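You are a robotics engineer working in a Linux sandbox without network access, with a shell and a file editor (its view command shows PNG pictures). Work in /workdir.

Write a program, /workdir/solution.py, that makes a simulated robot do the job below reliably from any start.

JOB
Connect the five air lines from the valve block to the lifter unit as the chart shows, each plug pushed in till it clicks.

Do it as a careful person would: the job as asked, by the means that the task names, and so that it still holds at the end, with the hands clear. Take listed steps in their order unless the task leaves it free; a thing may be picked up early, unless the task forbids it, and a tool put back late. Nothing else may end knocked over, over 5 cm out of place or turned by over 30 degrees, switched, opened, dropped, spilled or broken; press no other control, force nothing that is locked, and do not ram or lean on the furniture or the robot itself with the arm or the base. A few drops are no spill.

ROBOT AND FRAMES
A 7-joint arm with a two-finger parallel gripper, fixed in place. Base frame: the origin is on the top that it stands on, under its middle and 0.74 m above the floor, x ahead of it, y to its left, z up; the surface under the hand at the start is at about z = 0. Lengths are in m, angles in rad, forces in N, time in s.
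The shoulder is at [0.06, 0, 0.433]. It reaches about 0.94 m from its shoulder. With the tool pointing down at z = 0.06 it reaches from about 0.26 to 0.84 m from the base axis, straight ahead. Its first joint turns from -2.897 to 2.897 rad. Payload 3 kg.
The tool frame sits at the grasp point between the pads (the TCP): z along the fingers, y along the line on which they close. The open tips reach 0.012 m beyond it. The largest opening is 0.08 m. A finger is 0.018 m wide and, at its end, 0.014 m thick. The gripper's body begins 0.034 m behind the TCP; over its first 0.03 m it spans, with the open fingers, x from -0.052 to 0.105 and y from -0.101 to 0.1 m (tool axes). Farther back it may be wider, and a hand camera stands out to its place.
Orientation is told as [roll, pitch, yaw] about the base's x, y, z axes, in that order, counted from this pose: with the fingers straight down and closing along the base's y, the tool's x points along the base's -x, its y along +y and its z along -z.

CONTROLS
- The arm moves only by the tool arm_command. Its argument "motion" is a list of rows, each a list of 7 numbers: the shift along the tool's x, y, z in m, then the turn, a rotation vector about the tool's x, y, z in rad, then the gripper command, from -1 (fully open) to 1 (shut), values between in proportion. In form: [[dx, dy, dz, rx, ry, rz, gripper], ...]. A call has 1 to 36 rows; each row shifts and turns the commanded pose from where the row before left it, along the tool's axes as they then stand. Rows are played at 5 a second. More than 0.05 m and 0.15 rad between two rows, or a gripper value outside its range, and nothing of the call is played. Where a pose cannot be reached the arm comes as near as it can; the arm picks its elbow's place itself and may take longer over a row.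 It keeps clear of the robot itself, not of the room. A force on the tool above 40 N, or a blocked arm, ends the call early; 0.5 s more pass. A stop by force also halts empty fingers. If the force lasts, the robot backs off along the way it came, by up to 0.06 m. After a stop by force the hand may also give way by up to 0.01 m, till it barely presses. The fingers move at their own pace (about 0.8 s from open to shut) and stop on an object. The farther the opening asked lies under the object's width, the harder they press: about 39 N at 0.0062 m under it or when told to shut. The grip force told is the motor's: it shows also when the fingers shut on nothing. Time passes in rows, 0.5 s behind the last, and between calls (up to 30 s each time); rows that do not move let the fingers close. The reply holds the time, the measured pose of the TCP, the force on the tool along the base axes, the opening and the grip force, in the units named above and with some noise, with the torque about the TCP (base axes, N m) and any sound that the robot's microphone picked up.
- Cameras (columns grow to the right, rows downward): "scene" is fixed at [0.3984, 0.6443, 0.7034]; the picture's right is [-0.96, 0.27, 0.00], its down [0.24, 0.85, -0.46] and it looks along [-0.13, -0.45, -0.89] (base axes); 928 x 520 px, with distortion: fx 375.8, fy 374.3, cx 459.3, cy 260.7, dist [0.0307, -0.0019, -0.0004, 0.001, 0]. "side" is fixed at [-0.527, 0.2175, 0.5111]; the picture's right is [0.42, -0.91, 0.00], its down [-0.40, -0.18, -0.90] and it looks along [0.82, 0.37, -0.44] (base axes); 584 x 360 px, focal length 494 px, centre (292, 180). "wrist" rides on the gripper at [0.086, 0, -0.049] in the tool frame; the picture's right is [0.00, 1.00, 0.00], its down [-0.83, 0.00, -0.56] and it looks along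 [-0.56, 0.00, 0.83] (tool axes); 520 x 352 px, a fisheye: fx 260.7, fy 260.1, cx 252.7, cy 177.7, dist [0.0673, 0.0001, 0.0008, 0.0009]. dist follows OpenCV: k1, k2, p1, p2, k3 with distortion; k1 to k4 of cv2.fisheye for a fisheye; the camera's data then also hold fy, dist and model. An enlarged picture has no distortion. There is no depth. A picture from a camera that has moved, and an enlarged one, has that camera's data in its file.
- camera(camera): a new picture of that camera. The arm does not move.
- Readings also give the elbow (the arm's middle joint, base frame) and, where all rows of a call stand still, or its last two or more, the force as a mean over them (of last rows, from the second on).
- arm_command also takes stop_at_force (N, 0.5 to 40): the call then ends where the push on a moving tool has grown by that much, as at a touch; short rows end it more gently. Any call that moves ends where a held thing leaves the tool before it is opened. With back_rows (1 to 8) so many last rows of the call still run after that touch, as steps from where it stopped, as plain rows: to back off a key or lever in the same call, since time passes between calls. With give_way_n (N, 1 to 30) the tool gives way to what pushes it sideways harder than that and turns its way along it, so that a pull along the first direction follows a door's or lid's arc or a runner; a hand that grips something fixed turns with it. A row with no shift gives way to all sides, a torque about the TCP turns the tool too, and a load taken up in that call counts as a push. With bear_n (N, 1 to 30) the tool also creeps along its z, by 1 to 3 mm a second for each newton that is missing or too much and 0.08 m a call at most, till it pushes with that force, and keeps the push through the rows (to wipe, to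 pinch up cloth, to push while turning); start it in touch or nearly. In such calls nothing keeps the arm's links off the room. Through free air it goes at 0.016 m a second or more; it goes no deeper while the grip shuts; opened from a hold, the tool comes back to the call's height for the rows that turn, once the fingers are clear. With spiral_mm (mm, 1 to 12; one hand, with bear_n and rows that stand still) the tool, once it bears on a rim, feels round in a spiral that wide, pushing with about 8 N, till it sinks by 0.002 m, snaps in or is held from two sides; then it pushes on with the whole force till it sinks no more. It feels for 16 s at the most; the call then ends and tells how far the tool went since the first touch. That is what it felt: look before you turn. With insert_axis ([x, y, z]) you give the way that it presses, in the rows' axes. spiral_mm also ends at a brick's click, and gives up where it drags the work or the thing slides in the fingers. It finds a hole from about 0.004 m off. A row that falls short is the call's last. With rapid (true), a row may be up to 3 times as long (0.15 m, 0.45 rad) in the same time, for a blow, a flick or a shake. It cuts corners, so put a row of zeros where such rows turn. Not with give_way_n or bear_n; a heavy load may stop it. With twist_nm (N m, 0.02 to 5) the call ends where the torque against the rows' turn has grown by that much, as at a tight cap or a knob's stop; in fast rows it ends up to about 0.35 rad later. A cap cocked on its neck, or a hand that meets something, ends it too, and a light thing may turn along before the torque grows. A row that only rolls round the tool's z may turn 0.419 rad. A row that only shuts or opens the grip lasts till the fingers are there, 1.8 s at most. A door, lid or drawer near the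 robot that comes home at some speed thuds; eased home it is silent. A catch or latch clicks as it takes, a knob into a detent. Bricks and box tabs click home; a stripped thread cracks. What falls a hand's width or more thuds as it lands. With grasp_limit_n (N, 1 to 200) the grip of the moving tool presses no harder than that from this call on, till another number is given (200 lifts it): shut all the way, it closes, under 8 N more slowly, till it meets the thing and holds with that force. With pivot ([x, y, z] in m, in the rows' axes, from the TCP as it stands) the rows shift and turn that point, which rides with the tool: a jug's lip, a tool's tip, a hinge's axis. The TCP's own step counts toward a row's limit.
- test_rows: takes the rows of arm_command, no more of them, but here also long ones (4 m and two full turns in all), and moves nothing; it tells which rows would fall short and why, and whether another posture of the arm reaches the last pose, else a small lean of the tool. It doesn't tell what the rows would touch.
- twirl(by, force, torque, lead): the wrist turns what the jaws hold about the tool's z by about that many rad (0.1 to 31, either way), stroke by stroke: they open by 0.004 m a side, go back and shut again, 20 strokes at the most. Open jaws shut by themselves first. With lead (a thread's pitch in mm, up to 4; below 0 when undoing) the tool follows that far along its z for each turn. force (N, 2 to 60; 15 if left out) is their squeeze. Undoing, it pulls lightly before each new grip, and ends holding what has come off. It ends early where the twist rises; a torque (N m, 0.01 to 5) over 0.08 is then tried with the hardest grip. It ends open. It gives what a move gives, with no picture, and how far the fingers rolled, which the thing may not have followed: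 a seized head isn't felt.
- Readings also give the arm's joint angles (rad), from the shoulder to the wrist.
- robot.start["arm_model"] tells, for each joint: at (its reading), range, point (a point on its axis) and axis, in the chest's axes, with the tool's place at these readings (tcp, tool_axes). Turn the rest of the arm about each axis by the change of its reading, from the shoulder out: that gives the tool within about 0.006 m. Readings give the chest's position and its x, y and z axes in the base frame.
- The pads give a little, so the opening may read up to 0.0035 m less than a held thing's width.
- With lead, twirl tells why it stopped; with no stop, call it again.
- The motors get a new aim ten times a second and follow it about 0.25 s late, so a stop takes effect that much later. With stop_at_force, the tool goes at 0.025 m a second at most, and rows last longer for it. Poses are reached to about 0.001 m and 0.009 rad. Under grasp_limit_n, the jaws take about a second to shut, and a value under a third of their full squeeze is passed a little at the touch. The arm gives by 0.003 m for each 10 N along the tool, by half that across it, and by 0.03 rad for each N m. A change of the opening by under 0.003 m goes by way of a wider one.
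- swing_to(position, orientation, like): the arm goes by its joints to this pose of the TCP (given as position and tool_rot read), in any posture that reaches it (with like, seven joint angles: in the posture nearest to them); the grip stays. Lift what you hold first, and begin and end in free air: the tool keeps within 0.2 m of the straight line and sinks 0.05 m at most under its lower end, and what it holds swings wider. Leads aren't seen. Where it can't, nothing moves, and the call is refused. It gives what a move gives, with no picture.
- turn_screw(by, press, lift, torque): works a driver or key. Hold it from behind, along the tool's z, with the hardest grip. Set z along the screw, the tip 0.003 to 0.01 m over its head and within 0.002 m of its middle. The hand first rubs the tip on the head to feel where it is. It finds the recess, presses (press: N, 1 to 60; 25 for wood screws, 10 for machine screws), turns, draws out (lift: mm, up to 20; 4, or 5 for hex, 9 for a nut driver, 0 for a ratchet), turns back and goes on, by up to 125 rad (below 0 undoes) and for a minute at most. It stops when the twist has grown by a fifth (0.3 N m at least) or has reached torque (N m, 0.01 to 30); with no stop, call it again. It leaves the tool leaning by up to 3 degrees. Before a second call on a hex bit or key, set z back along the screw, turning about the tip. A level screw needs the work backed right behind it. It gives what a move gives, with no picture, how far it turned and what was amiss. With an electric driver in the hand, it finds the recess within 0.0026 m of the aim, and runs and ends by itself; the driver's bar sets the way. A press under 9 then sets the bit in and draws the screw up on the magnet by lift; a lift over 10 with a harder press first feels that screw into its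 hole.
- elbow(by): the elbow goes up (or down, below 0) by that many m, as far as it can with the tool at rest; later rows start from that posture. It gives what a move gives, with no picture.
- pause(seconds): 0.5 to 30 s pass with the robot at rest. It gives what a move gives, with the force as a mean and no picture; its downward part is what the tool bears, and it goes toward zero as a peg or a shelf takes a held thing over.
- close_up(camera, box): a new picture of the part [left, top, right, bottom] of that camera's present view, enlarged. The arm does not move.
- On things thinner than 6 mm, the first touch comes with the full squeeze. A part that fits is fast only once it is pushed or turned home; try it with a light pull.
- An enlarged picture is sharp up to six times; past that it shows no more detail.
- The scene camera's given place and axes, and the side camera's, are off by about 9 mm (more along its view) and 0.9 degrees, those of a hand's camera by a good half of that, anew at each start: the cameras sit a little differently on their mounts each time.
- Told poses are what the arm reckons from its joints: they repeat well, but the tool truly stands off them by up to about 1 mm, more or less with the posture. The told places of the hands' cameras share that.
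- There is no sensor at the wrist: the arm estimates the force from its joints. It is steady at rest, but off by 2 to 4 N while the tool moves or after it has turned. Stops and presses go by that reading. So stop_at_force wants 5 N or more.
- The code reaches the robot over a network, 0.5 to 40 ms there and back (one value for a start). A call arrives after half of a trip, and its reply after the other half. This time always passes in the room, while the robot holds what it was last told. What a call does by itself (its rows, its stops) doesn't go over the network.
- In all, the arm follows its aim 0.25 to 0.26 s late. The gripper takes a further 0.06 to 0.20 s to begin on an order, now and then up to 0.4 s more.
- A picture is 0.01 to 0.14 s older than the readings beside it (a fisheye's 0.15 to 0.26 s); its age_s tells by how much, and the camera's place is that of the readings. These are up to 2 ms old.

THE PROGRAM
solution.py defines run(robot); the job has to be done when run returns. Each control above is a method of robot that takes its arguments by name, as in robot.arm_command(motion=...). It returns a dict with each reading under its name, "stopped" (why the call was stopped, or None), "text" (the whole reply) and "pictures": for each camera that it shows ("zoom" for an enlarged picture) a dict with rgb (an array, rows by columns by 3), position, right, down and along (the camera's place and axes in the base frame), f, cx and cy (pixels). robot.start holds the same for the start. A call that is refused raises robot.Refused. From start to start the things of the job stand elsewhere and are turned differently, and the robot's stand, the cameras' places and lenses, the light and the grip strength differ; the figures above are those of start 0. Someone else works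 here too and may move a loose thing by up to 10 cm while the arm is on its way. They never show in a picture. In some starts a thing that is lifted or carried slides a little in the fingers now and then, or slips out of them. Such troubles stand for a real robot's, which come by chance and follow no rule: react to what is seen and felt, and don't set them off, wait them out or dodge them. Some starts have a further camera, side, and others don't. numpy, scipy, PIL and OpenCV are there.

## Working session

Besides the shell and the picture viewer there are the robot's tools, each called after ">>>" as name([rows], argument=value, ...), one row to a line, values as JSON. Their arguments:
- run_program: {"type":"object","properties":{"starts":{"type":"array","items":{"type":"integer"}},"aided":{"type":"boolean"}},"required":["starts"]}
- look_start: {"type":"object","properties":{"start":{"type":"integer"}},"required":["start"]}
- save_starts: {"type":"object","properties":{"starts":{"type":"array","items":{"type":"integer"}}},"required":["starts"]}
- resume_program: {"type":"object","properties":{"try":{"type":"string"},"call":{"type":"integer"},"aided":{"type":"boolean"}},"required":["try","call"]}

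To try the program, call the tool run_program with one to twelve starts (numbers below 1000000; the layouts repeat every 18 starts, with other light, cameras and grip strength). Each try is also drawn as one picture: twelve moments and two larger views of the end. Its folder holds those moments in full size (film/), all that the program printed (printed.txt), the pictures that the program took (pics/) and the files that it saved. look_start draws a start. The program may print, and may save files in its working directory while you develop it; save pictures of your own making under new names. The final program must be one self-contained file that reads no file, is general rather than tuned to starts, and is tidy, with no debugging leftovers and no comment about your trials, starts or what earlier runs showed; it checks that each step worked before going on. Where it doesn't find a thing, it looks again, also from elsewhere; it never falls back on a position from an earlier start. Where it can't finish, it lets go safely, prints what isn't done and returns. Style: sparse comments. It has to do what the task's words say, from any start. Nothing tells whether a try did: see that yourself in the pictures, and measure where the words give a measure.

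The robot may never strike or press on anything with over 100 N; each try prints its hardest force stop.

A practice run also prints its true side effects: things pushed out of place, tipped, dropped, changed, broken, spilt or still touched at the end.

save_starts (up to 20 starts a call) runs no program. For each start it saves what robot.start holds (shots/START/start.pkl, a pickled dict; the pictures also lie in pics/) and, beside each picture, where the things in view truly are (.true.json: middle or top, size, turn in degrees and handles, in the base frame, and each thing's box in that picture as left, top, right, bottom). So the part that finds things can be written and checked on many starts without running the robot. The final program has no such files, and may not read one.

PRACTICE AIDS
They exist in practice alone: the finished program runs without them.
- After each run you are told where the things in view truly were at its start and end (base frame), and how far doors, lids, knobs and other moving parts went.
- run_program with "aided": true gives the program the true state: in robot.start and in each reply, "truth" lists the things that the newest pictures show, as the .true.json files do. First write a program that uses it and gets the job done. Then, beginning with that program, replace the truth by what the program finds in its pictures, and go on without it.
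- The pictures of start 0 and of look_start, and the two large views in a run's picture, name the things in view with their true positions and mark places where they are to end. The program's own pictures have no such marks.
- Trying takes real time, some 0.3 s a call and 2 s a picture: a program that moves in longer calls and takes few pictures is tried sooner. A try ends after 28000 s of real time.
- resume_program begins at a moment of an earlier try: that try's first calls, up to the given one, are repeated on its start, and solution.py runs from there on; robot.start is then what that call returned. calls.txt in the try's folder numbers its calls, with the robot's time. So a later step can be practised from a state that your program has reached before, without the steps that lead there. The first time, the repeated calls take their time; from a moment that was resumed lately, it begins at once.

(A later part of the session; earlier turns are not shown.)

View /workdir/v/scenes0.png

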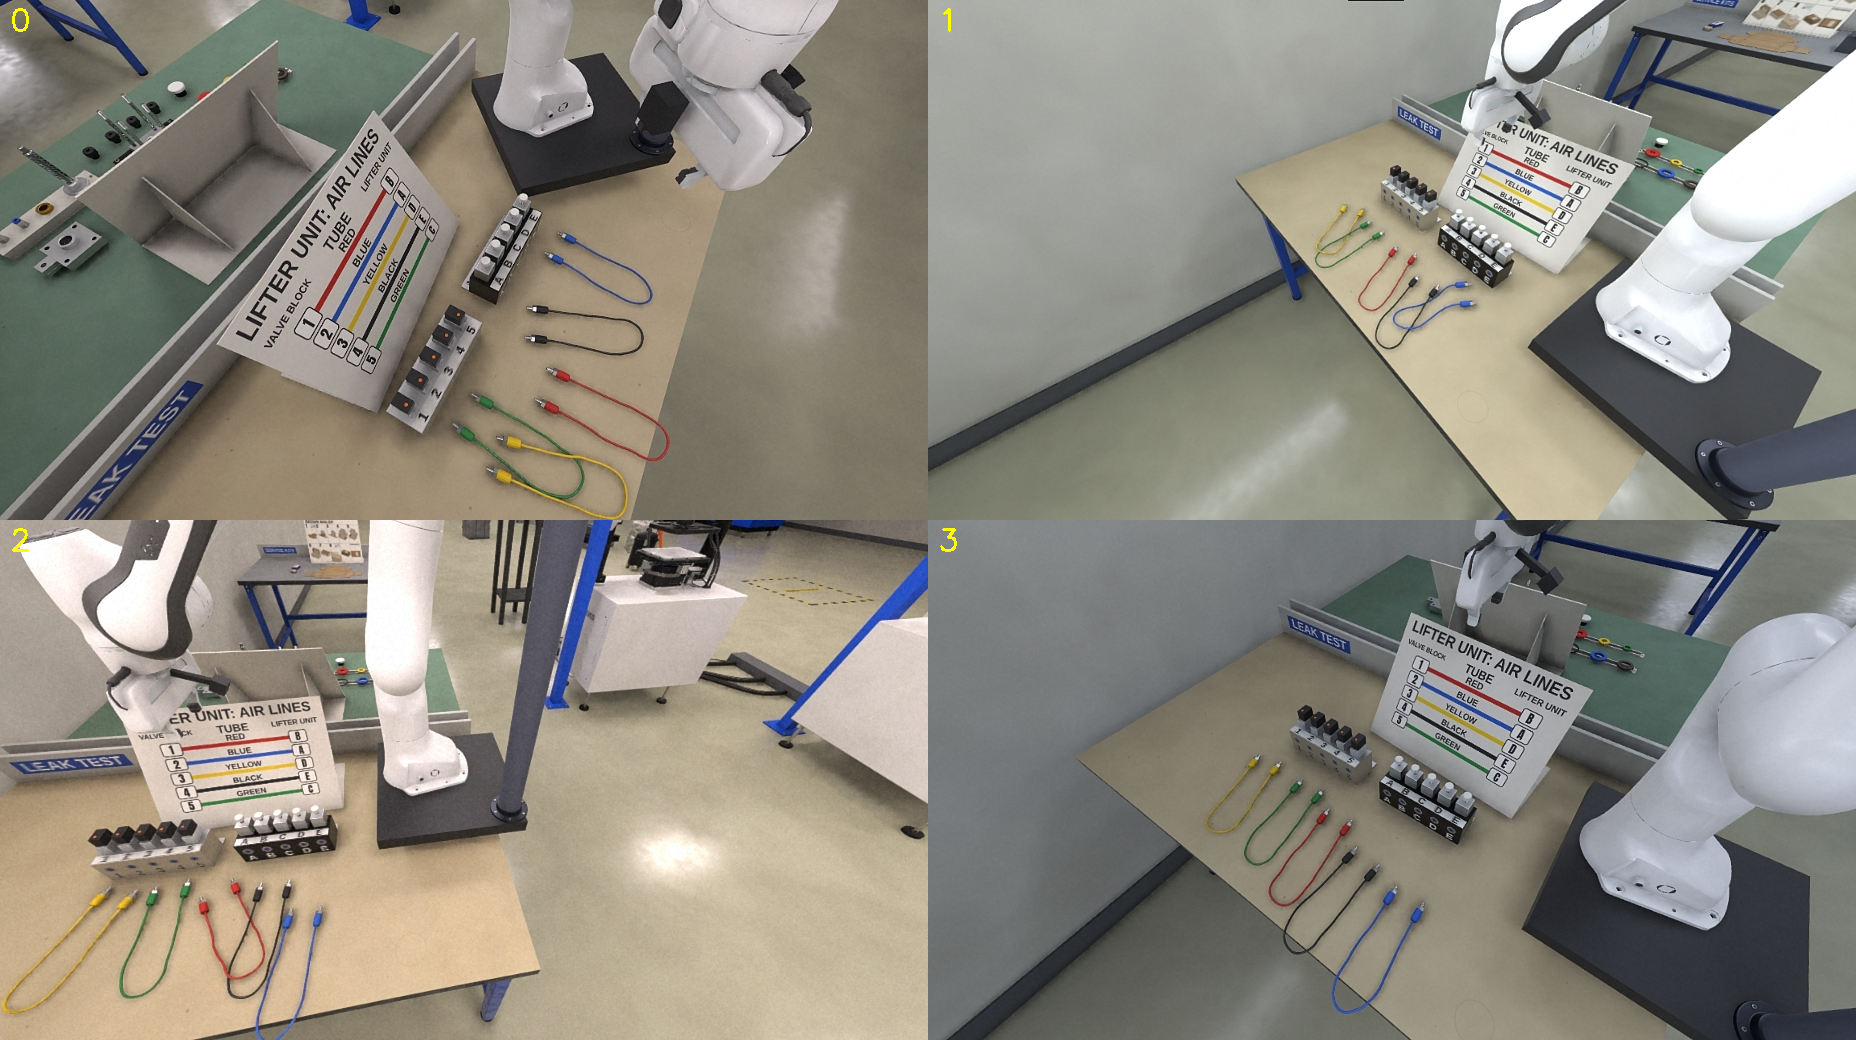

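View /workdir/v/scenes1.png

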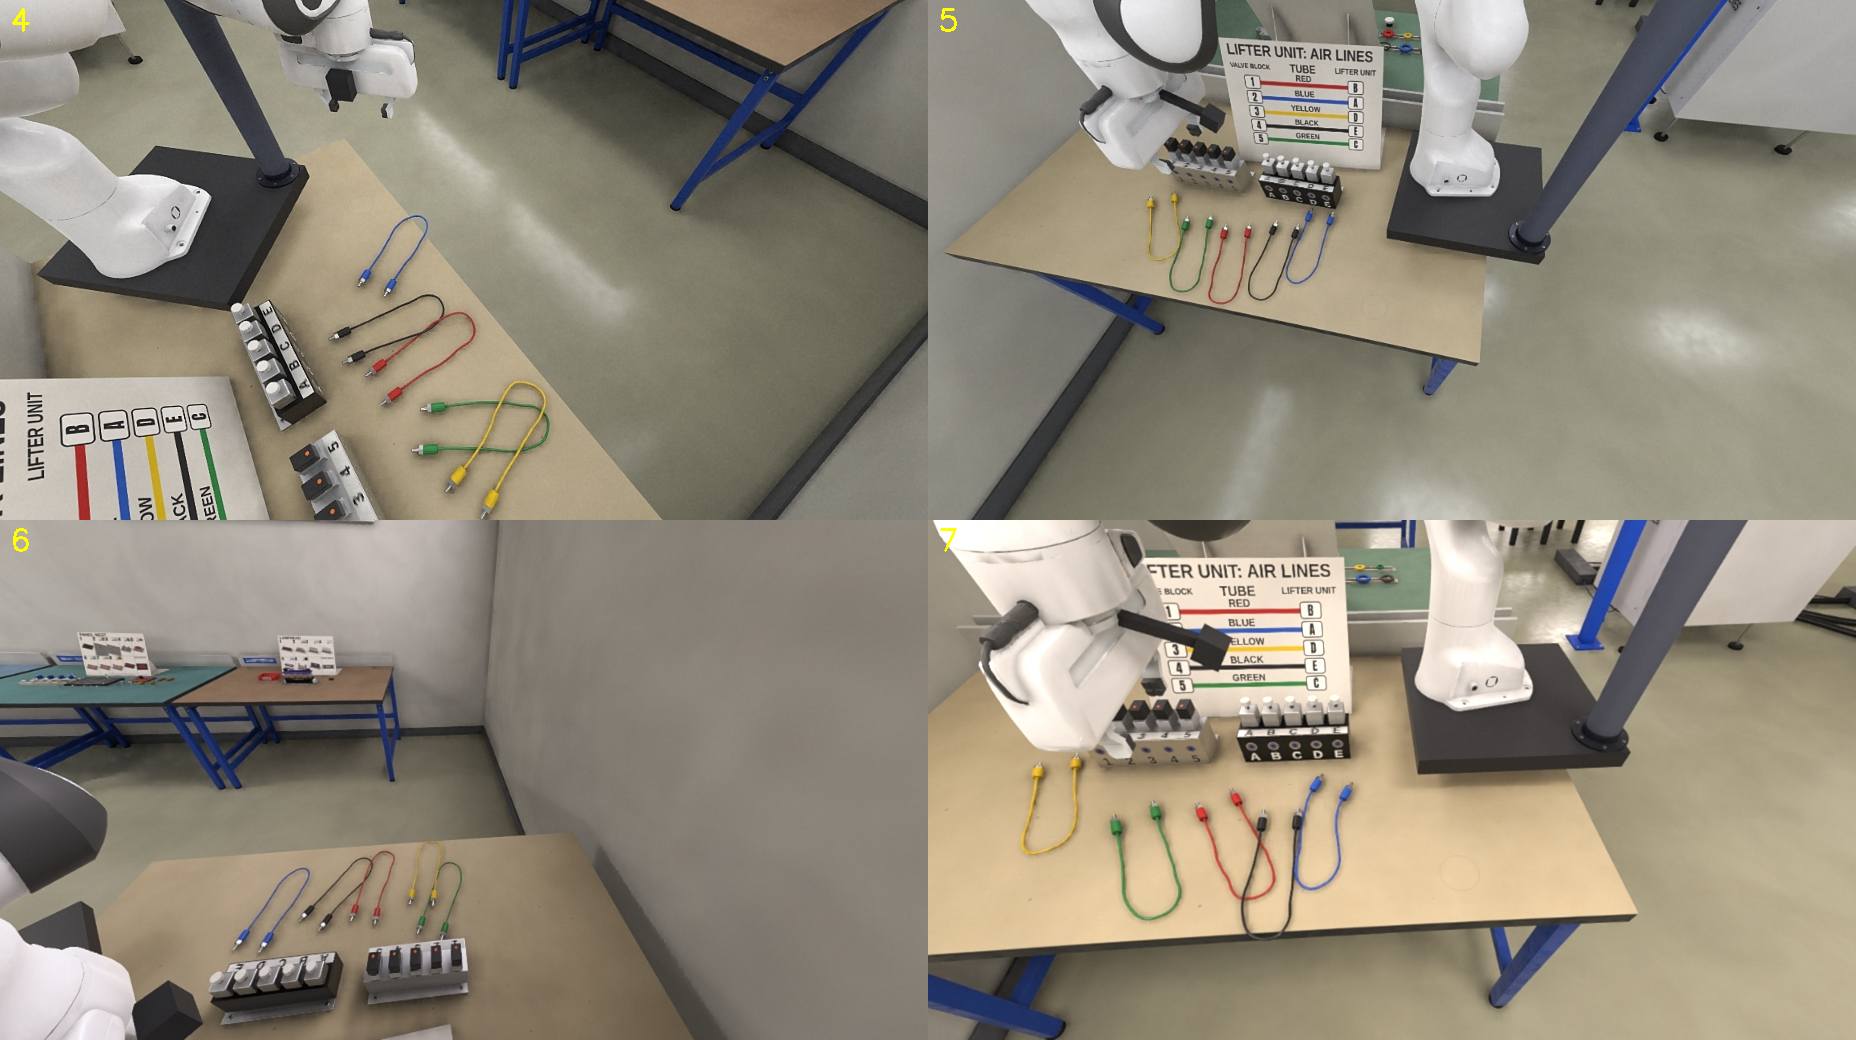

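View /workdir/v/scenes2.png

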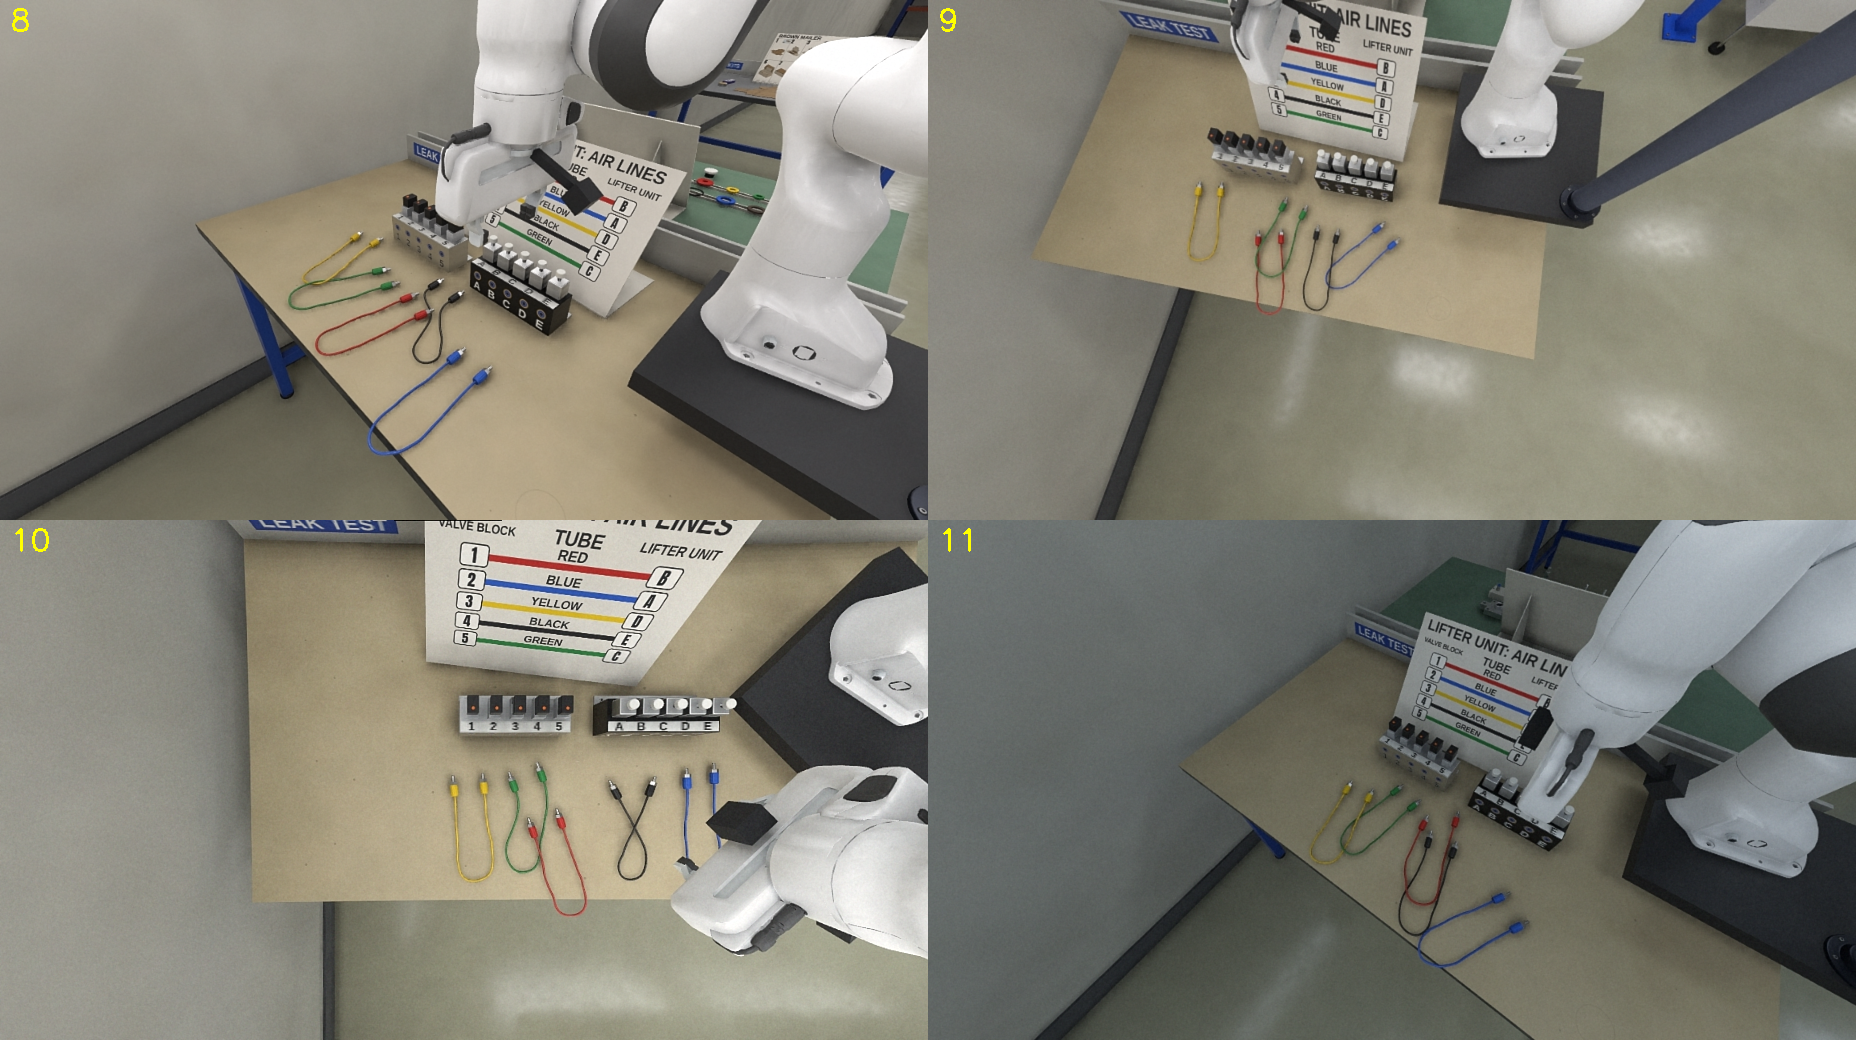

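View /workdir/v/scenes3.png

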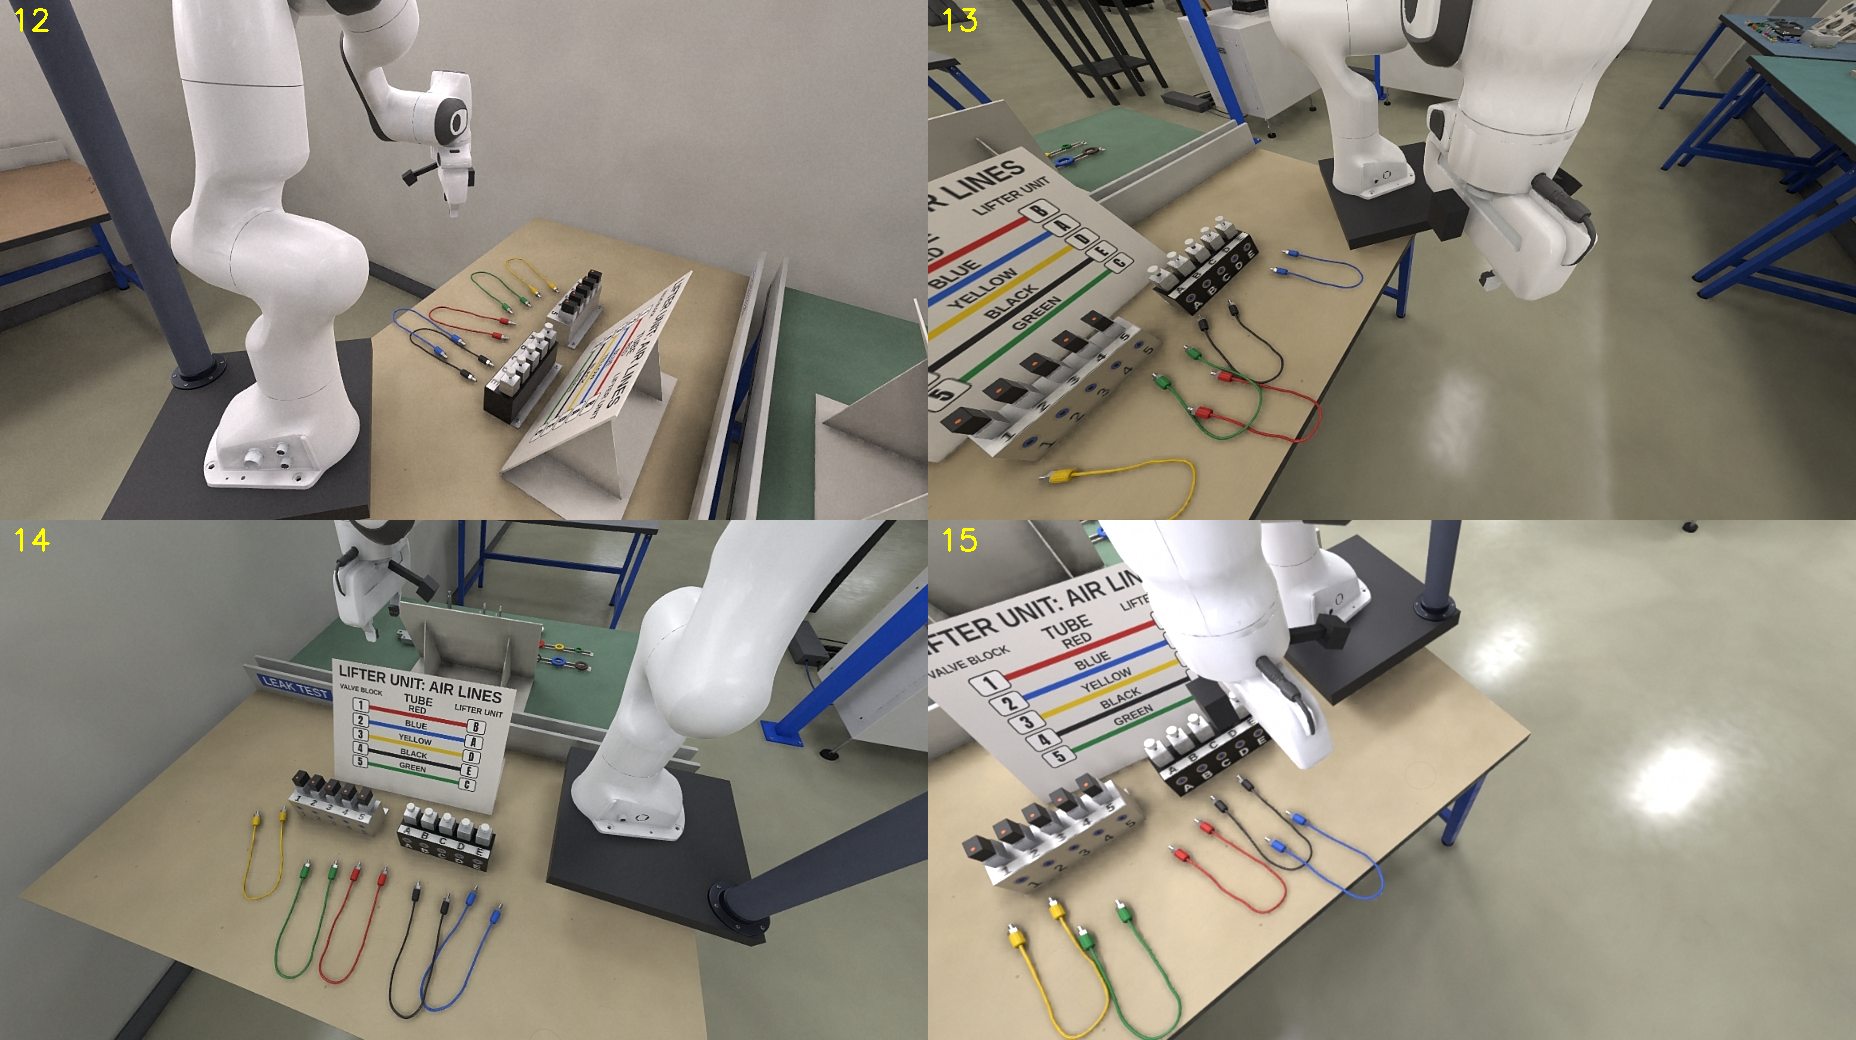

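View /workdir/v/scenes4.png

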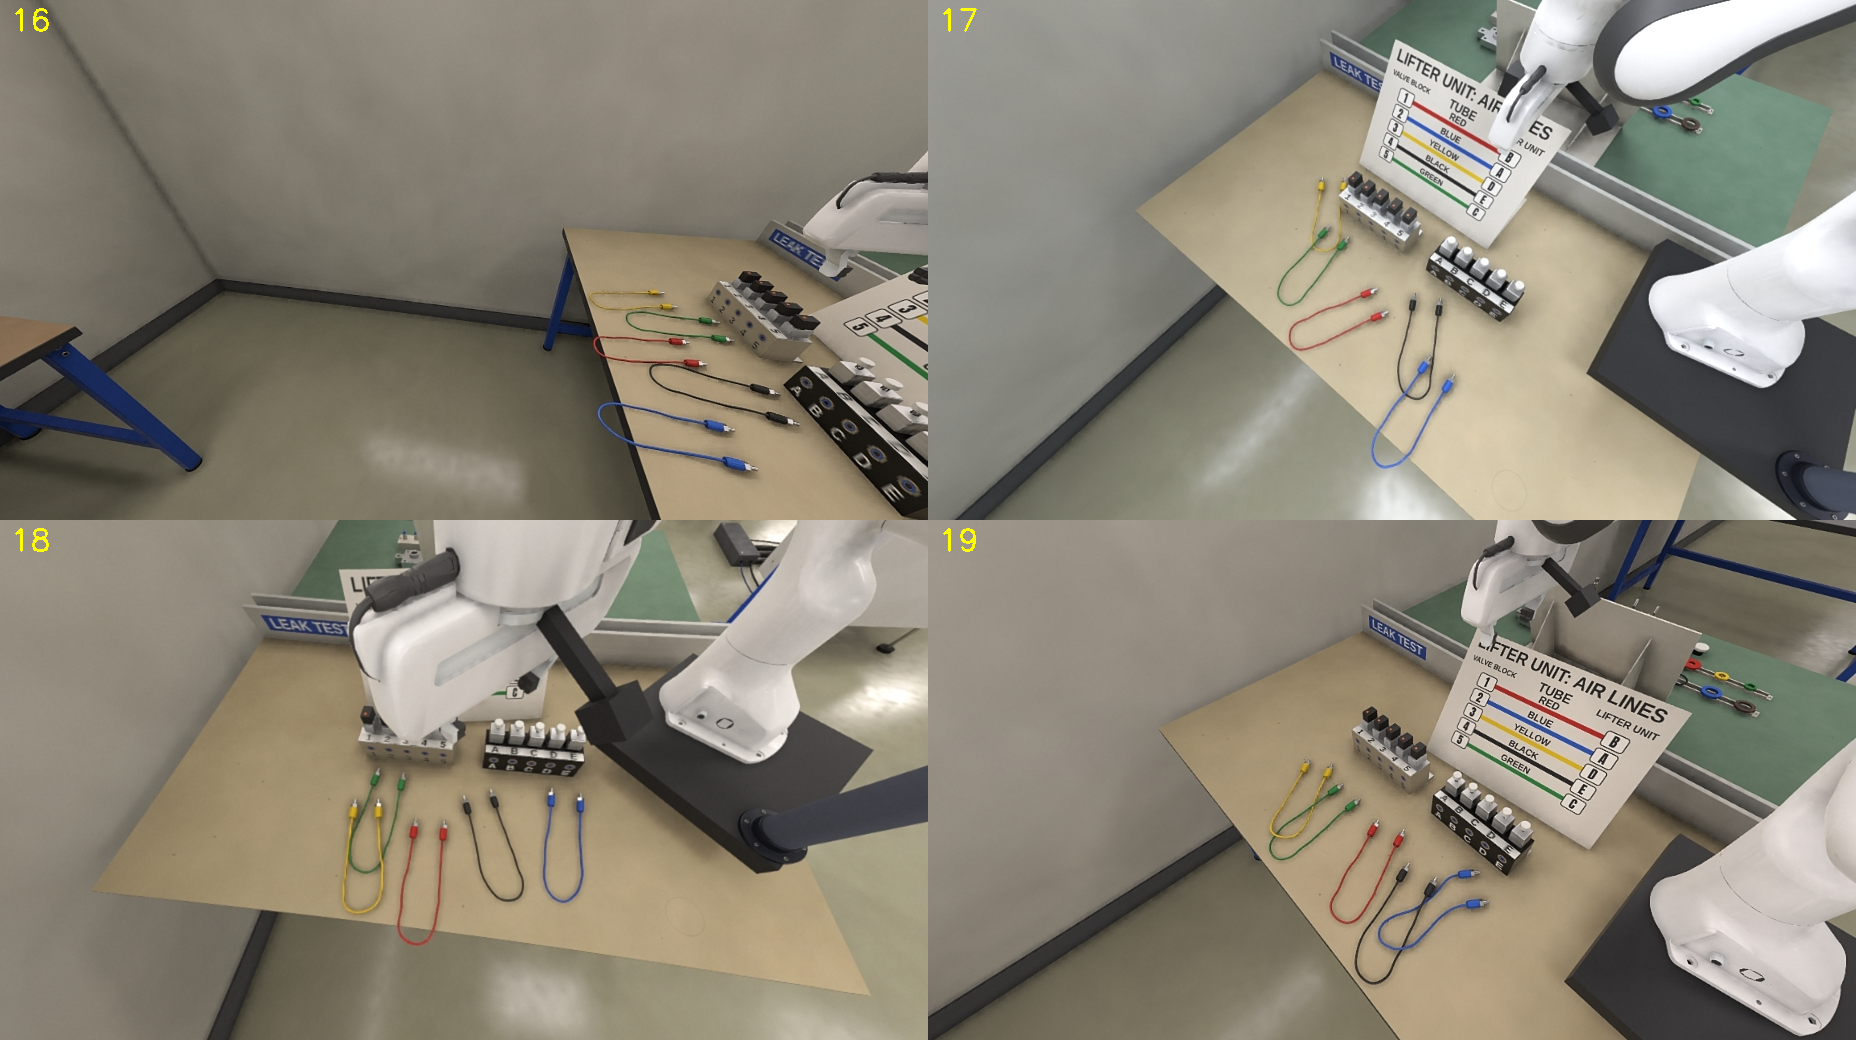

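```bash
cd /workdir; python3 -c "
import pickle,numpy as np,cv2,json,glob
for s in range(20):
    seen={}
    for f in glob.glob(f'shots/{s}/pics/*.true.json'):
        for t in json.load(open(f))['things']:
            seen[(t['name'],tuple(t['centre']))]=t
    print(s,' '.join(f\"{k[0][:3]}({k[1][0]:.2f},{k[1][1]:.2f},{k[1][2]:.3f};{t.get('yaw'):.0f})\" for k,t in sorted(seen.items()) if 'line' not in k[0]))
ims=[]
for s in range(20):
    d=pickle.load(open(f'shots/{s}/start.pkl','rb'))
    im=d['pictures']['wrist']['rgb'][:,:,::-1].copy()
    cv2.putText(im,str(s),(10,30),0,1,(0,255,255),2)
    ims.append(im)
cv2.imwrite('v/wrists.png',np.vstack([np.hstack(ims[4*i:4*i+4]) for i in range(3)]))
"
```

```text
0 bla(0.18,0.44,0.008;-114) bla(0.21,0.49,0.008;-114) blu(0.06,0.30,0.008;-140) blu(0.11,0.34,0.008;-140) gre(0.34,0.57,0.008;-134) gre(0.38,0.61,0.008;-139) red(0.19,0.56,0.008;-133) red(0.23,0.61,0.008;-133) yel(0.32,0.64,0.007;-121) yel(0.35,0.68,0.007;-128)
1 bla(0.40,0.23,0.008;-162) bla(0.45,0.25,0.008;-162) blu(0.32,0.19,0.008;146) blu(0.36,0.16,0.008;146) gre(0.65,0.22,0.008;-178) gre(0.71,0.22,0.008;-179) red(0.51,0.20,0.008;-157) red(0.57,0.22,0.008;-157) yel(0.76,0.20,0.008;-149) yel(0.81,0.23,0.008;-149)
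2 bla(0.35,0.24,0.008;179) bla(0.41,0.24,0.008;179) blu(0.28,0.32,0.008;174) blu(0.34,0.31,0.008;175) gre(0.57,0.21,0.008;-173) gre(0.63,0.21,0.008;-173) red(0.47,0.22,0.007;-149) red(0.52,0.25,0.007;-151) yel(0.67,0.21,0.008;164) yel(0.73,0.20,0.008;164)
3 bla(0.42,0.26,0.008;177) bla(0.48,0.26,0.008;177) blu(0.30,0.27,0.008;-177) blu(0.36,0.27,0.008;-177) gre(0.63,0.18,0.008;-174) gre(0.69,0.19,0.008;-174) red(0.53,0.21,0.008;-173) red(0.59,0.22,0.008;-173) yel(0.77,0.18,0.008;-166) yel(0.83,0.20,0.008;-166)
4 bla(0.14,0.39,0.008;-142) bla(0.18,0.43,0.007;-144) blu(0.01,0.39,0.008;-104) blu(0.02,0.45,0.008;-104) gre(0.24,0.59,0.008;-163) gre(0.30,0.59,0.008;-167) red(0.19,0.47,0.007;-131) red(0.23,0.51,0.007;-132) yel(0.34,0.64,0.007;-123) yel(0.36,0.70,0.007;-114)
5 bla(0.39,0.20,0.008;-179) bla(0.45,0.20,0.008;-179) blu(0.32,0.14,0.008;-179) blu(0.38,0.14,0.008;-179) gre(0.62,0.22,0.008;-163) gre(0.68,0.24,0.008;-163) red(0.51,0.23,0.008;-165) red(0.57,0.24,0.008;-165) yel(0.76,0.16,0.008;-148) yel(0.81,0.19,0.008;-148)
6 bla(0.44,-0.12,0.008;104) bla(0.46,-0.18,0.008;108) blu(0.32,-0.07,0.008;123) blu(0.35,-0.12,0.008;123) gre(0.60,-0.36,0.008;115) gre(0.63,-0.42,0.008;115) red(0.52,-0.21,0.007;129) red(0.55,-0.26,0.007;132) yel(0.64,-0.29,0.008;126) yel(0.68,-0.34,0.008;128)
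7 bla(0.35,0.25,0.008;180) bla(0.41,0.25,0.007;-179) blu(0.27,0.19,0.008;156) blu(0.32,0.17,0.008;156) gre(0.60,0.22,0.008;-153) gre(0.65,0.25,0.008;-153) red(0.47,0.20,0.008;-150) red(0.52,0.23,0.008;-150) yel(0.78,0.09,0.008;-160) yel(0.84,0.11,0.008;-160)
8 bla(0.51,0.20,0.008;-177) bla(0.57,0.21,0.008;-177) blu(0.33,0.31,0.008;-177) blu(0.39,0.31,0.008;-177) gre(0.63,0.28,0.007;162) gre(0.69,0.26,0.007;155) red(0.51,0.28,0.008;170) red(0.57,0.27,0.008;170) yel(0.79,0.20,0.007;-170) yel(0.85,0.22,0.008;-161)
9 bla(0.39,0.33,0.007;179) bla(0.44,0.33,0.008;-177) blu(0.24,0.32,0.008;143) blu(0.28,0.28,0.008;143) gre(0.49,0.28,0.008;168) gre(0.55,0.27,0.008;168) red(0.54,0.36,0.008;-165) red(0.59,0.37,0.008;-165) yel(0.73,0.26,0.008;-171) yel(0.79,0.27,0.008;-171)
10 bla(0.10,0.39,0.008;25) bla(0.15,0.45,0.007;73) blu(0.03,0.29,0.008;-132) blu(0.06,0.33,0.008;-131) gre(0.28,0.53,0.008;-116) gre(0.31,0.58,0.008;-116) red(0.19,0.57,0.008;-117) red(0.21,0.62,0.008;-116) yel(0.34,0.63,0.008;-130) yel(0.38,0.67,0.008;-130)
11 bla(0.44,0.33,0.008;-170) bla(0.50,0.34,0.008;-163) blu(0.26,0.39,0.008;149) blu(0.31,0.36,0.008;149) gre(0.57,0.28,0.008;167) gre(0.63,0.27,0.008;167) red(0.47,0.26,0.007;-166) red(0.53,0.31,0.008;-172) yel(0.68,0.32,0.008;-167) yel(0.74,0.34,0.008;-168)
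12 bla(0.35,0.17,0.008;-141) bla(0.39,0.21,0.008;-141) blu(0.30,0.25,0.007;-147) blu(0.34,0.28,0.008;-144) gre(0.49,0.39,0.008;-159) gre(0.55,0.41,0.008;-159) red(0.45,0.28,0.008;-121) red(0.48,0.33,0.008;-121) yel(0.59,0.45,0.008;-166) yel(0.65,0.46,0.008;-166)
13 bla(0.42,0.24,0.008;-164) bla(0.48,0.26,0.008;-164) blu(0.28,0.12,0.008;-124) blu(0.32,0.17,0.008;-124) gre(0.49,0.32,0.008;-141) gre(0.54,0.35,0.008;-141) red(0.44,0.38,0.008;-124) red(0.47,0.43,0.008;-124) yel(0.66,0.45,0.008;-107) yel(0.68,0.51,0.008;-107)
14 bla(0.32,0.30,0.007;-176) bla(0.39,0.29,0.007;-169) blu(0.22,0.28,0.008;166) blu(0.28,0.26,0.008;171) gre(0.58,0.30,0.008;-165) gre(0.64,0.32,0.008;-165) red(0.47,0.28,0.008;-172) red(0.53,0.29,0.008;-172) yel(0.77,0.22,0.008;-149) yel(0.82,0.25,0.008;-149)
15 bla(0.36,0.21,0.008;-174) bla(0.42,0.22,0.008;-174) blu(0.33,0.33,0.008;-162) blu(0.39,0.35,0.008;-162) gre(0.63,0.28,0.008;-180) gre(0.69,0.28,0.008;-180) red(0.46,0.24,0.008;-164) red(0.52,0.25,0.008;-164) yel(0.71,0.21,0.008;-179) yel(0.77,0.21,0.008;-179)
16 bla(0.43,0.12,0.008;169) bla(0.49,0.11,0.008;169) blu(0.34,0.24,0.008;176) blu(0.39,0.24,0.008;176) gre(0.62,0.11,0.008;178) gre(0.68,0.10,0.008;178) red(0.53,0.20,0.008;-175) red(0.59,0.21,0.008;-175) yel(0.72,0.18,0.008;-171) yel(0.78,0.19,0.008;-171)
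17 bla(0.44,0.26,0.008;-153) bla(0.49,0.29,0.008;-153) blu(0.33,0.38,0.008;-178) blu(0.39,0.38,0.008;-178) gre(0.71,0.28,0.008;-175) gre(0.78,0.28,0.008;-175) red(0.53,0.36,0.008;153) red(0.58,0.33,0.008;153) yel(0.83,0.14,0.008;-148) yel(0.88,0.18,0.008;-144)
18 bla(0.18,0.44,0.008;-114) bla(0.21,0.49,0.008;-114) blu(0.06,0.30,0.008;-140) blu(0.11,0.34,0.008;-140) gre(0.34,0.57,0.008;-134) gre(0.38,0.60,0.008;-139) red(0.19,0.56,0.008;-133) red(0.23,0.61,0.008;-133) yel(0.32,0.64,0.007;-121) yel(0.35,0.68,0.007;-128)
19 bla(0.40,0.23,0.008;-162) bla(0.45,0.25,0.008;-162) blu(0.32,0.19,0.008;146) blu(0.36,0.16,0.008;146) gre(0.65,0.22,0.008;-178) gre(0.71,0.22,0.008;-179) red(0.51,0.20,0.008;-157) red(0.57,0.22,0.008;-157) yel(0.76,0.20,0.008;-149) yel(0.81,0.23,0.008;-149)
```

View /workdir/v/wrists.png

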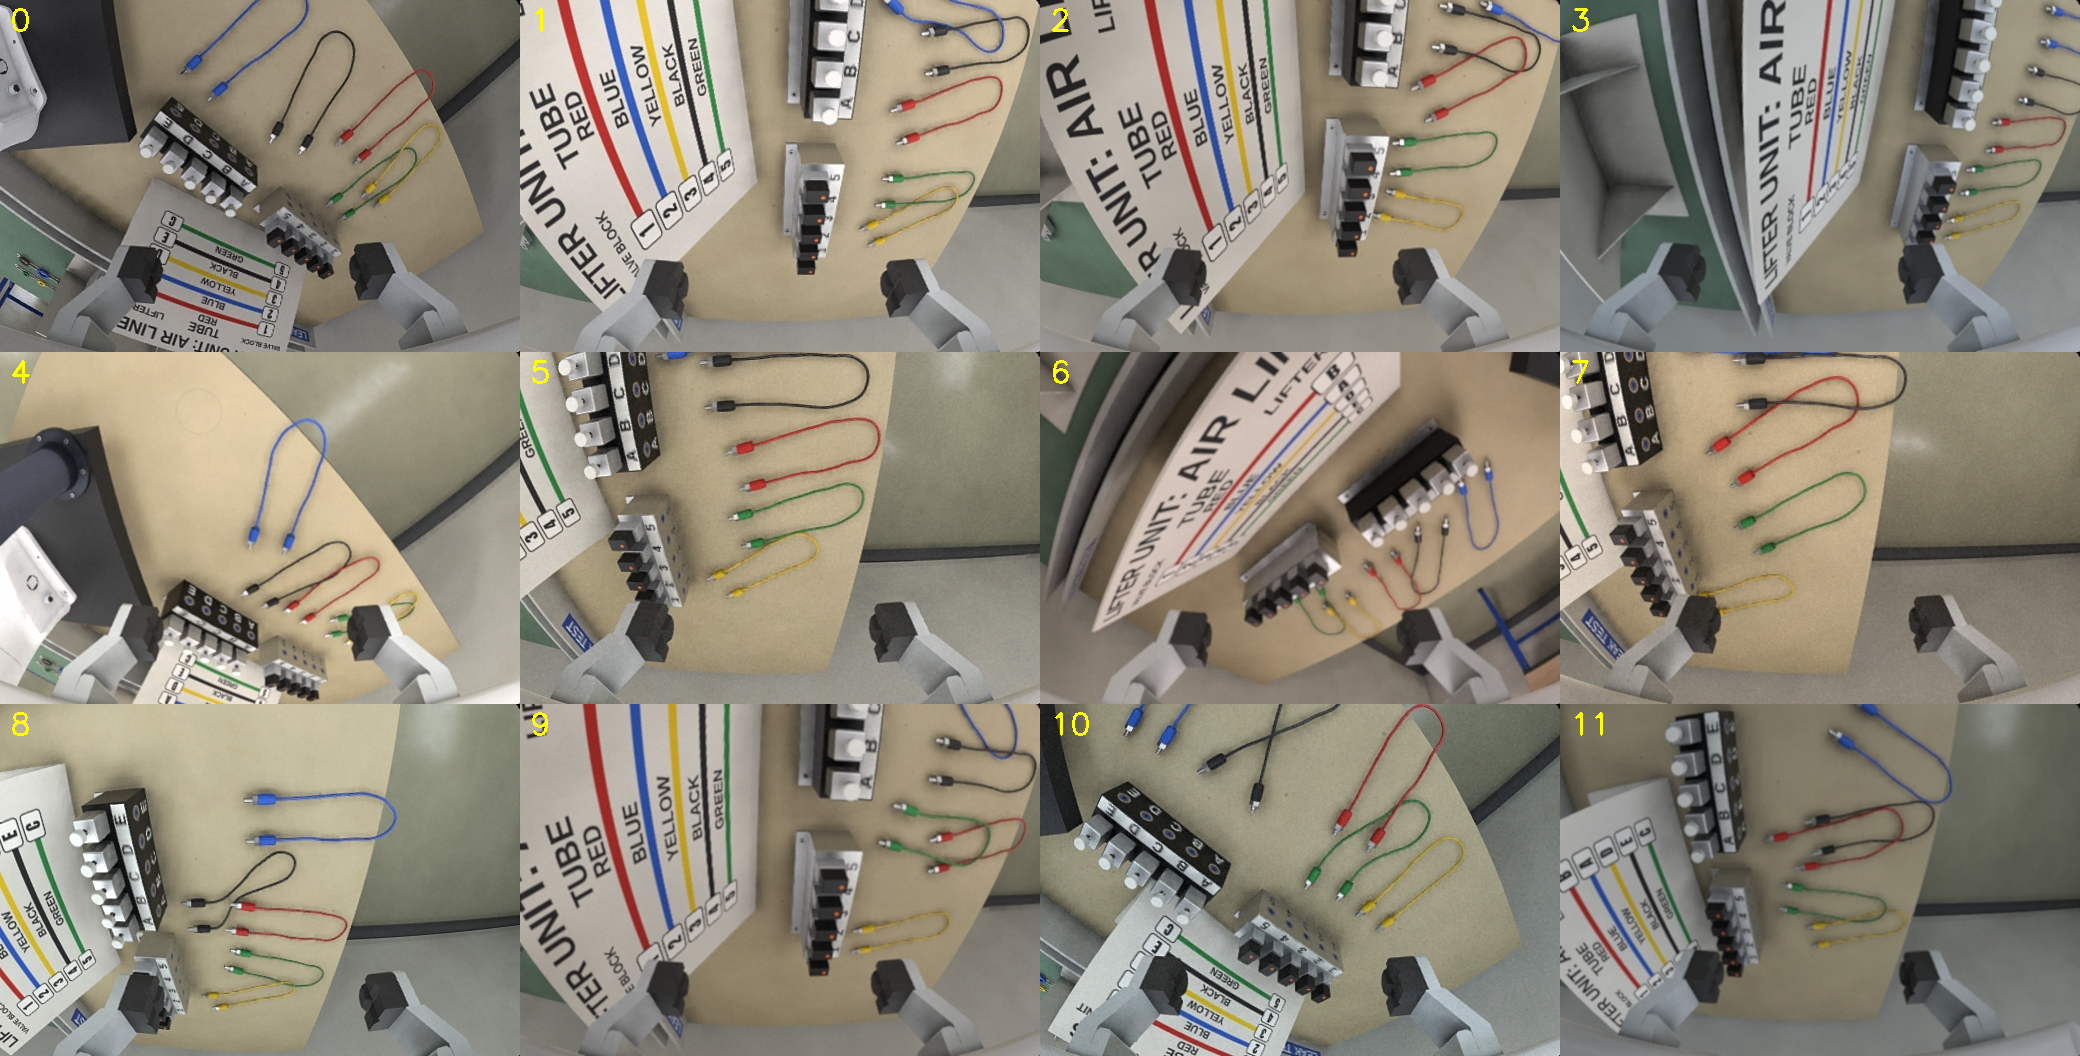

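```bash
mkdir -p /workdir/dev; cd /workdir; cat > dev/base0.py <<'EOF'
import numpy as np, cv2, pickle, time
from scipy.spatial.transform import Rotation as Rot
R0 = np.diag([-1.0, 1.0, -1.0])
def unit(v):
    v = np.asarray(v, float); return v / np.linalg.norm(v)
def pose_of(r):
    return np.array(r['position'], float), Rot.from_euler('xyz', r['tool_rot']).as_matrix() @ R0
def tool_R(head, tilt):
    """tool x along heading (horizontal), fingers tilted toward the heading by tilt."""
    h = np.array([np.cos(head), np.sin(head), 0]); up = np.array([0, 0, 1.0])
    z = -up*np.cos(tilt) + h*np.sin(tilt); x = h*np.cos(tilt) + up*np.sin(tilt)
    return np.column_stack([x, np.cross(z, x), z])
class Arm:
    def __init__(s, robot):
        s.r = robot; s.last = robot.start; s.g = -1.0; s.n = 0
    def pose(s): return pose_of(s.last)
    def move(s, p, R=None, step=0.04, turn=0.14, **kw):
        p0, Ra = s.pose()
        if R is None: R = Ra
        p = np.array(p, float)
        rv = Rot.from_matrix(Ra.T @ R).as_rotvec()
        n = int(max(1, np.ceil(np.linalg.norm(p-p0)/step), np.ceil(np.linalg.norm(rv)/turn)))
        rows = []; Rc = Ra
        for i in range(n):
            rows.append([*(Rc.T @ (p-p0)/n), *(rv/n), s.g]); Rc = Rc @ Rot.from_rotvec(rv/n).as_matrix()
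        rows = [[float(x) for x in r] for r in rows]
        for i in range(0, n, 36):
            t = time.time()
            s.last = s.r.arm_command(motion=rows[i:i+36], **kw)
            if s.last['stopped']: break
        q, Rq = s.pose()
        print('move', np.round(p, 4), 'err', np.round((q-p)*1000, 1), np.round(Rot.from_matrix(Rq.T@R).as_rotvec(), 3), s.last['stopped'], s.last['joint angles'], s.last['ft_force'], list(s.last['pictures']), 't', s.last['time'], round(time.time()-t, 2))
        return s.last
    def grip(s, w, **kw):
        s.g = float(np.clip(1 - w/0.04, -1, 1))
        s.last = s.r.arm_command(motion=[[0, 0, 0, 0, 0, 0, s.g]], **kw)
        print('grip', w, s.last['width'], s.last['grip_force'])
    def save(s, r, name):
        pickle.dump({k: (v if k != 'pictures' else {c: dict(p) for c, p in v.items()}) for k, v in r.items()}, open(f'{s.n:02d}_{name}.pkl', 'wb')); s.n += 1
        return r
    def cam(s, c='wrist'):
        return s.save(s.r.camera(camera=c), c)
    def zoom(s, box, c='wrist'):
        return s.save(s.r.close_up(camera=c, box=[int(b) for b in box]), 'z'+c)
EOF
cat dev/base0.py > solution.py; cat >> solution.py <<'EOF'
def run(robot):
    a = Arm(robot)
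    a.zoom([150,160,450,280],'scene')
    # camera on the rear side
    R = tool_R(np.radians(100), 0)
    a.move([0.48,0.22,0.25], tool_R(np.radians(100), 0))
    print(a.last['text'])
    a.cam(); a.cam('side')
    a.move([0.48,0.2,0.10], tool_R(np.radians(100), 0))
    r=a.cam(); print(r['text'])
    r=a.zoom([60,120,260,280]); print(r['text']); print({k:v for k,v in r['pictures']['zoom'].items() if k!='rgb'}, r['pictures']['zoom']['rgb'].shape)
    a.zoom([260,120,460,280])
    a.cam('side'); a.cam('scene')
    a.move([0.48,0.22,0.25], tool_R(np.radians(180), 0))
    a.move([0.48,0.25,0.15], tool_R(np.radians(280), np.radians(45)))
    a.cam(); a.cam('side'); a.cam('scene')
    a.move([0.45,0.25,0.15], tool_R(np.radians(280), np.radians(70)))
    a.cam(); a.cam('side'); a.cam('scene')
EOF
```

```text
(no output)
```

>>> run_program(starts=[7])

```text
start 7: the program ran to its end; ended at 12 s after 19 calls; force stops 0; side effects: none; picture: runs/002_start7/film.png
truly, at the start (base frame, m): red air line middle [0.436, 0.312, 0.003]; red plug middle [0.52, 0.225, 0.008], turned -150.0 degrees; red plug middle [0.468, 0.196, 0.008], turned -150.0 degrees; blue air line middle [0.315, 0.294, 0.003]; blue plug middle [0.323, 0.169, 0.008], turned 156.0 degrees; blue plug middle [0.268, 0.193, 0.008], turned 156.0 degrees; yellow air line middle [0.769, 0.212, 0.003]; yellow plug middle [0.837, 0.113, 0.008], turned -160.0 degrees; yellow plug middle [0.781, 0.093, 0.008], turned -160.0 degrees; black air line middle [0.382, 0.366, 0.004]; black plug middle [0.411, 0.25, 0.007], turned -179.0 degrees; black plug middle [0.353, 0.25, 0.008], turned 180.0 degrees; green air line middle [0.57, 0.335, 0.003]; green plug middle [0.651, 0.246,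 0.008], turned -153.0 degrees; green plug middle [0.597, 0.218, 0.008], turned -153.0 degrees
truly, at the end (base frame, m): red air line middle [0.436, 0.312, 0.003]; red plug middle [0.52, 0.225, 0.008], turned -150.0 degrees; red plug middle [0.468, 0.196, 0.008], turned -150.0 degrees; blue air line middle [0.315, 0.294, 0.003]; blue plug middle [0.323, 0.169, 0.008], turned 156.0 degrees; blue plug middle [0.268, 0.193, 0.008], turned 156.0 degrees; yellow air line middle [0.769, 0.212, 0.003]; yellow plug middle [0.837, 0.113, 0.008], turned -160.0 degrees; yellow plug middle [0.781, 0.093, 0.008], turned -160.0 degrees; black air line middle [0.382, 0.366, 0.004]; black plug middle [0.411, 0.25, 0.007], turned -179.0 degrees; black plug middle [0.353, 0.25, 0.008], turned 180.0 degrees; green air line middle [0.57, 0.335, 0.003]; green plug middle [0.651, 0.246, 0.008], turned -153.0 degrees; green plug middle [0.597, 0.218, 0.008], turned -153.0 degrees; air line chart middle [0.471, -0.129, 0.133], turned 180.0 degrees
move [0.48 0.22 0.25] err [-0.3  0.2 -0.4] [ 0.002 -0.003  0.   ] None [0.616, 0.099, -0.131, 2.489, 0.03, 0.552, 1.857] [0.7, 0.5, -2.0] [] t 2.6 1.36
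time: 2.6
position: [0.4797, 0.2202, 0.2496]
tool_rot: [0.002, 0.003, -1.396]
ft_force: [0.7, 0.5, -2.0]
moment: [0.05, 0.39, -0.34]
width: 0.08
grip_force: 0.1
joint angles: [0.616, 0.099, -0.131, 2.489, 0.03, 0.552, 1.857]
elbow: [0.1581, 0.0561, 0.7389]
joints allow a turn about the tool's z of: [0.175, -5.585]
chest position: [-0.0001, 0.0, 0.433]
chest axes: [[1.0, 0.0, 0.0], [0.0, 1.0, 0.0], [0.0, 0.0, 1.0]]
move [0.48 0.2  0.1 ] err [ 0.  -0.8  0.1] [-0.004 -0.002  0.002] None [0.527, 0.508, -0.056, 2.447, 0.155, 0.192, 1.719] [0.3, 0.7, -1.2] [] t 4.2 0.69
taken
2.12 times; it has an f, cx and cy of its own
{'position': array([0.4665, 0.2841, 0.1494]), 'right': array([ 0.9845,  0.1752, -0.0033]), 'down': array([ 0.1469, -0.8148,  0.5609]), 'along': array([ 0.0956, -0.5527, -0.8279]), 'f': 552.0, 'cx': 503.7, 'cy': 198.7, 'age_s': 0.197} (520, 520, 3)
move [0.48 0.22 0.25] err [-0.5  1.4  0.2] [-0.002  0.007 -0.   ] None [0.332, 0.098, 0.152, 2.489, -0.037, 0.55, 0.513] [0.2, -0.4, -1.3] [] t 7.0 1.52
move [0.48 0.25 0.15] err [-0.4 -0.9 -0.7] [ 0.006 -0.006  0.001] None [0.552, 0.593, 0.194, 2.063, -0.827, 1.178, -0.401] [1.0, -0.3, 2.1] [] t 10.3 1.51
move [0.45 0.25 0.15] err [0.1 1.  1.4] [-0.001  0.009 -0.004] None [0.754, 0.768, 0.145, 1.901, -0.862, 1.599, -0.302] [1.2, -2.4, 2.2] [] t 11.8 0.54
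```

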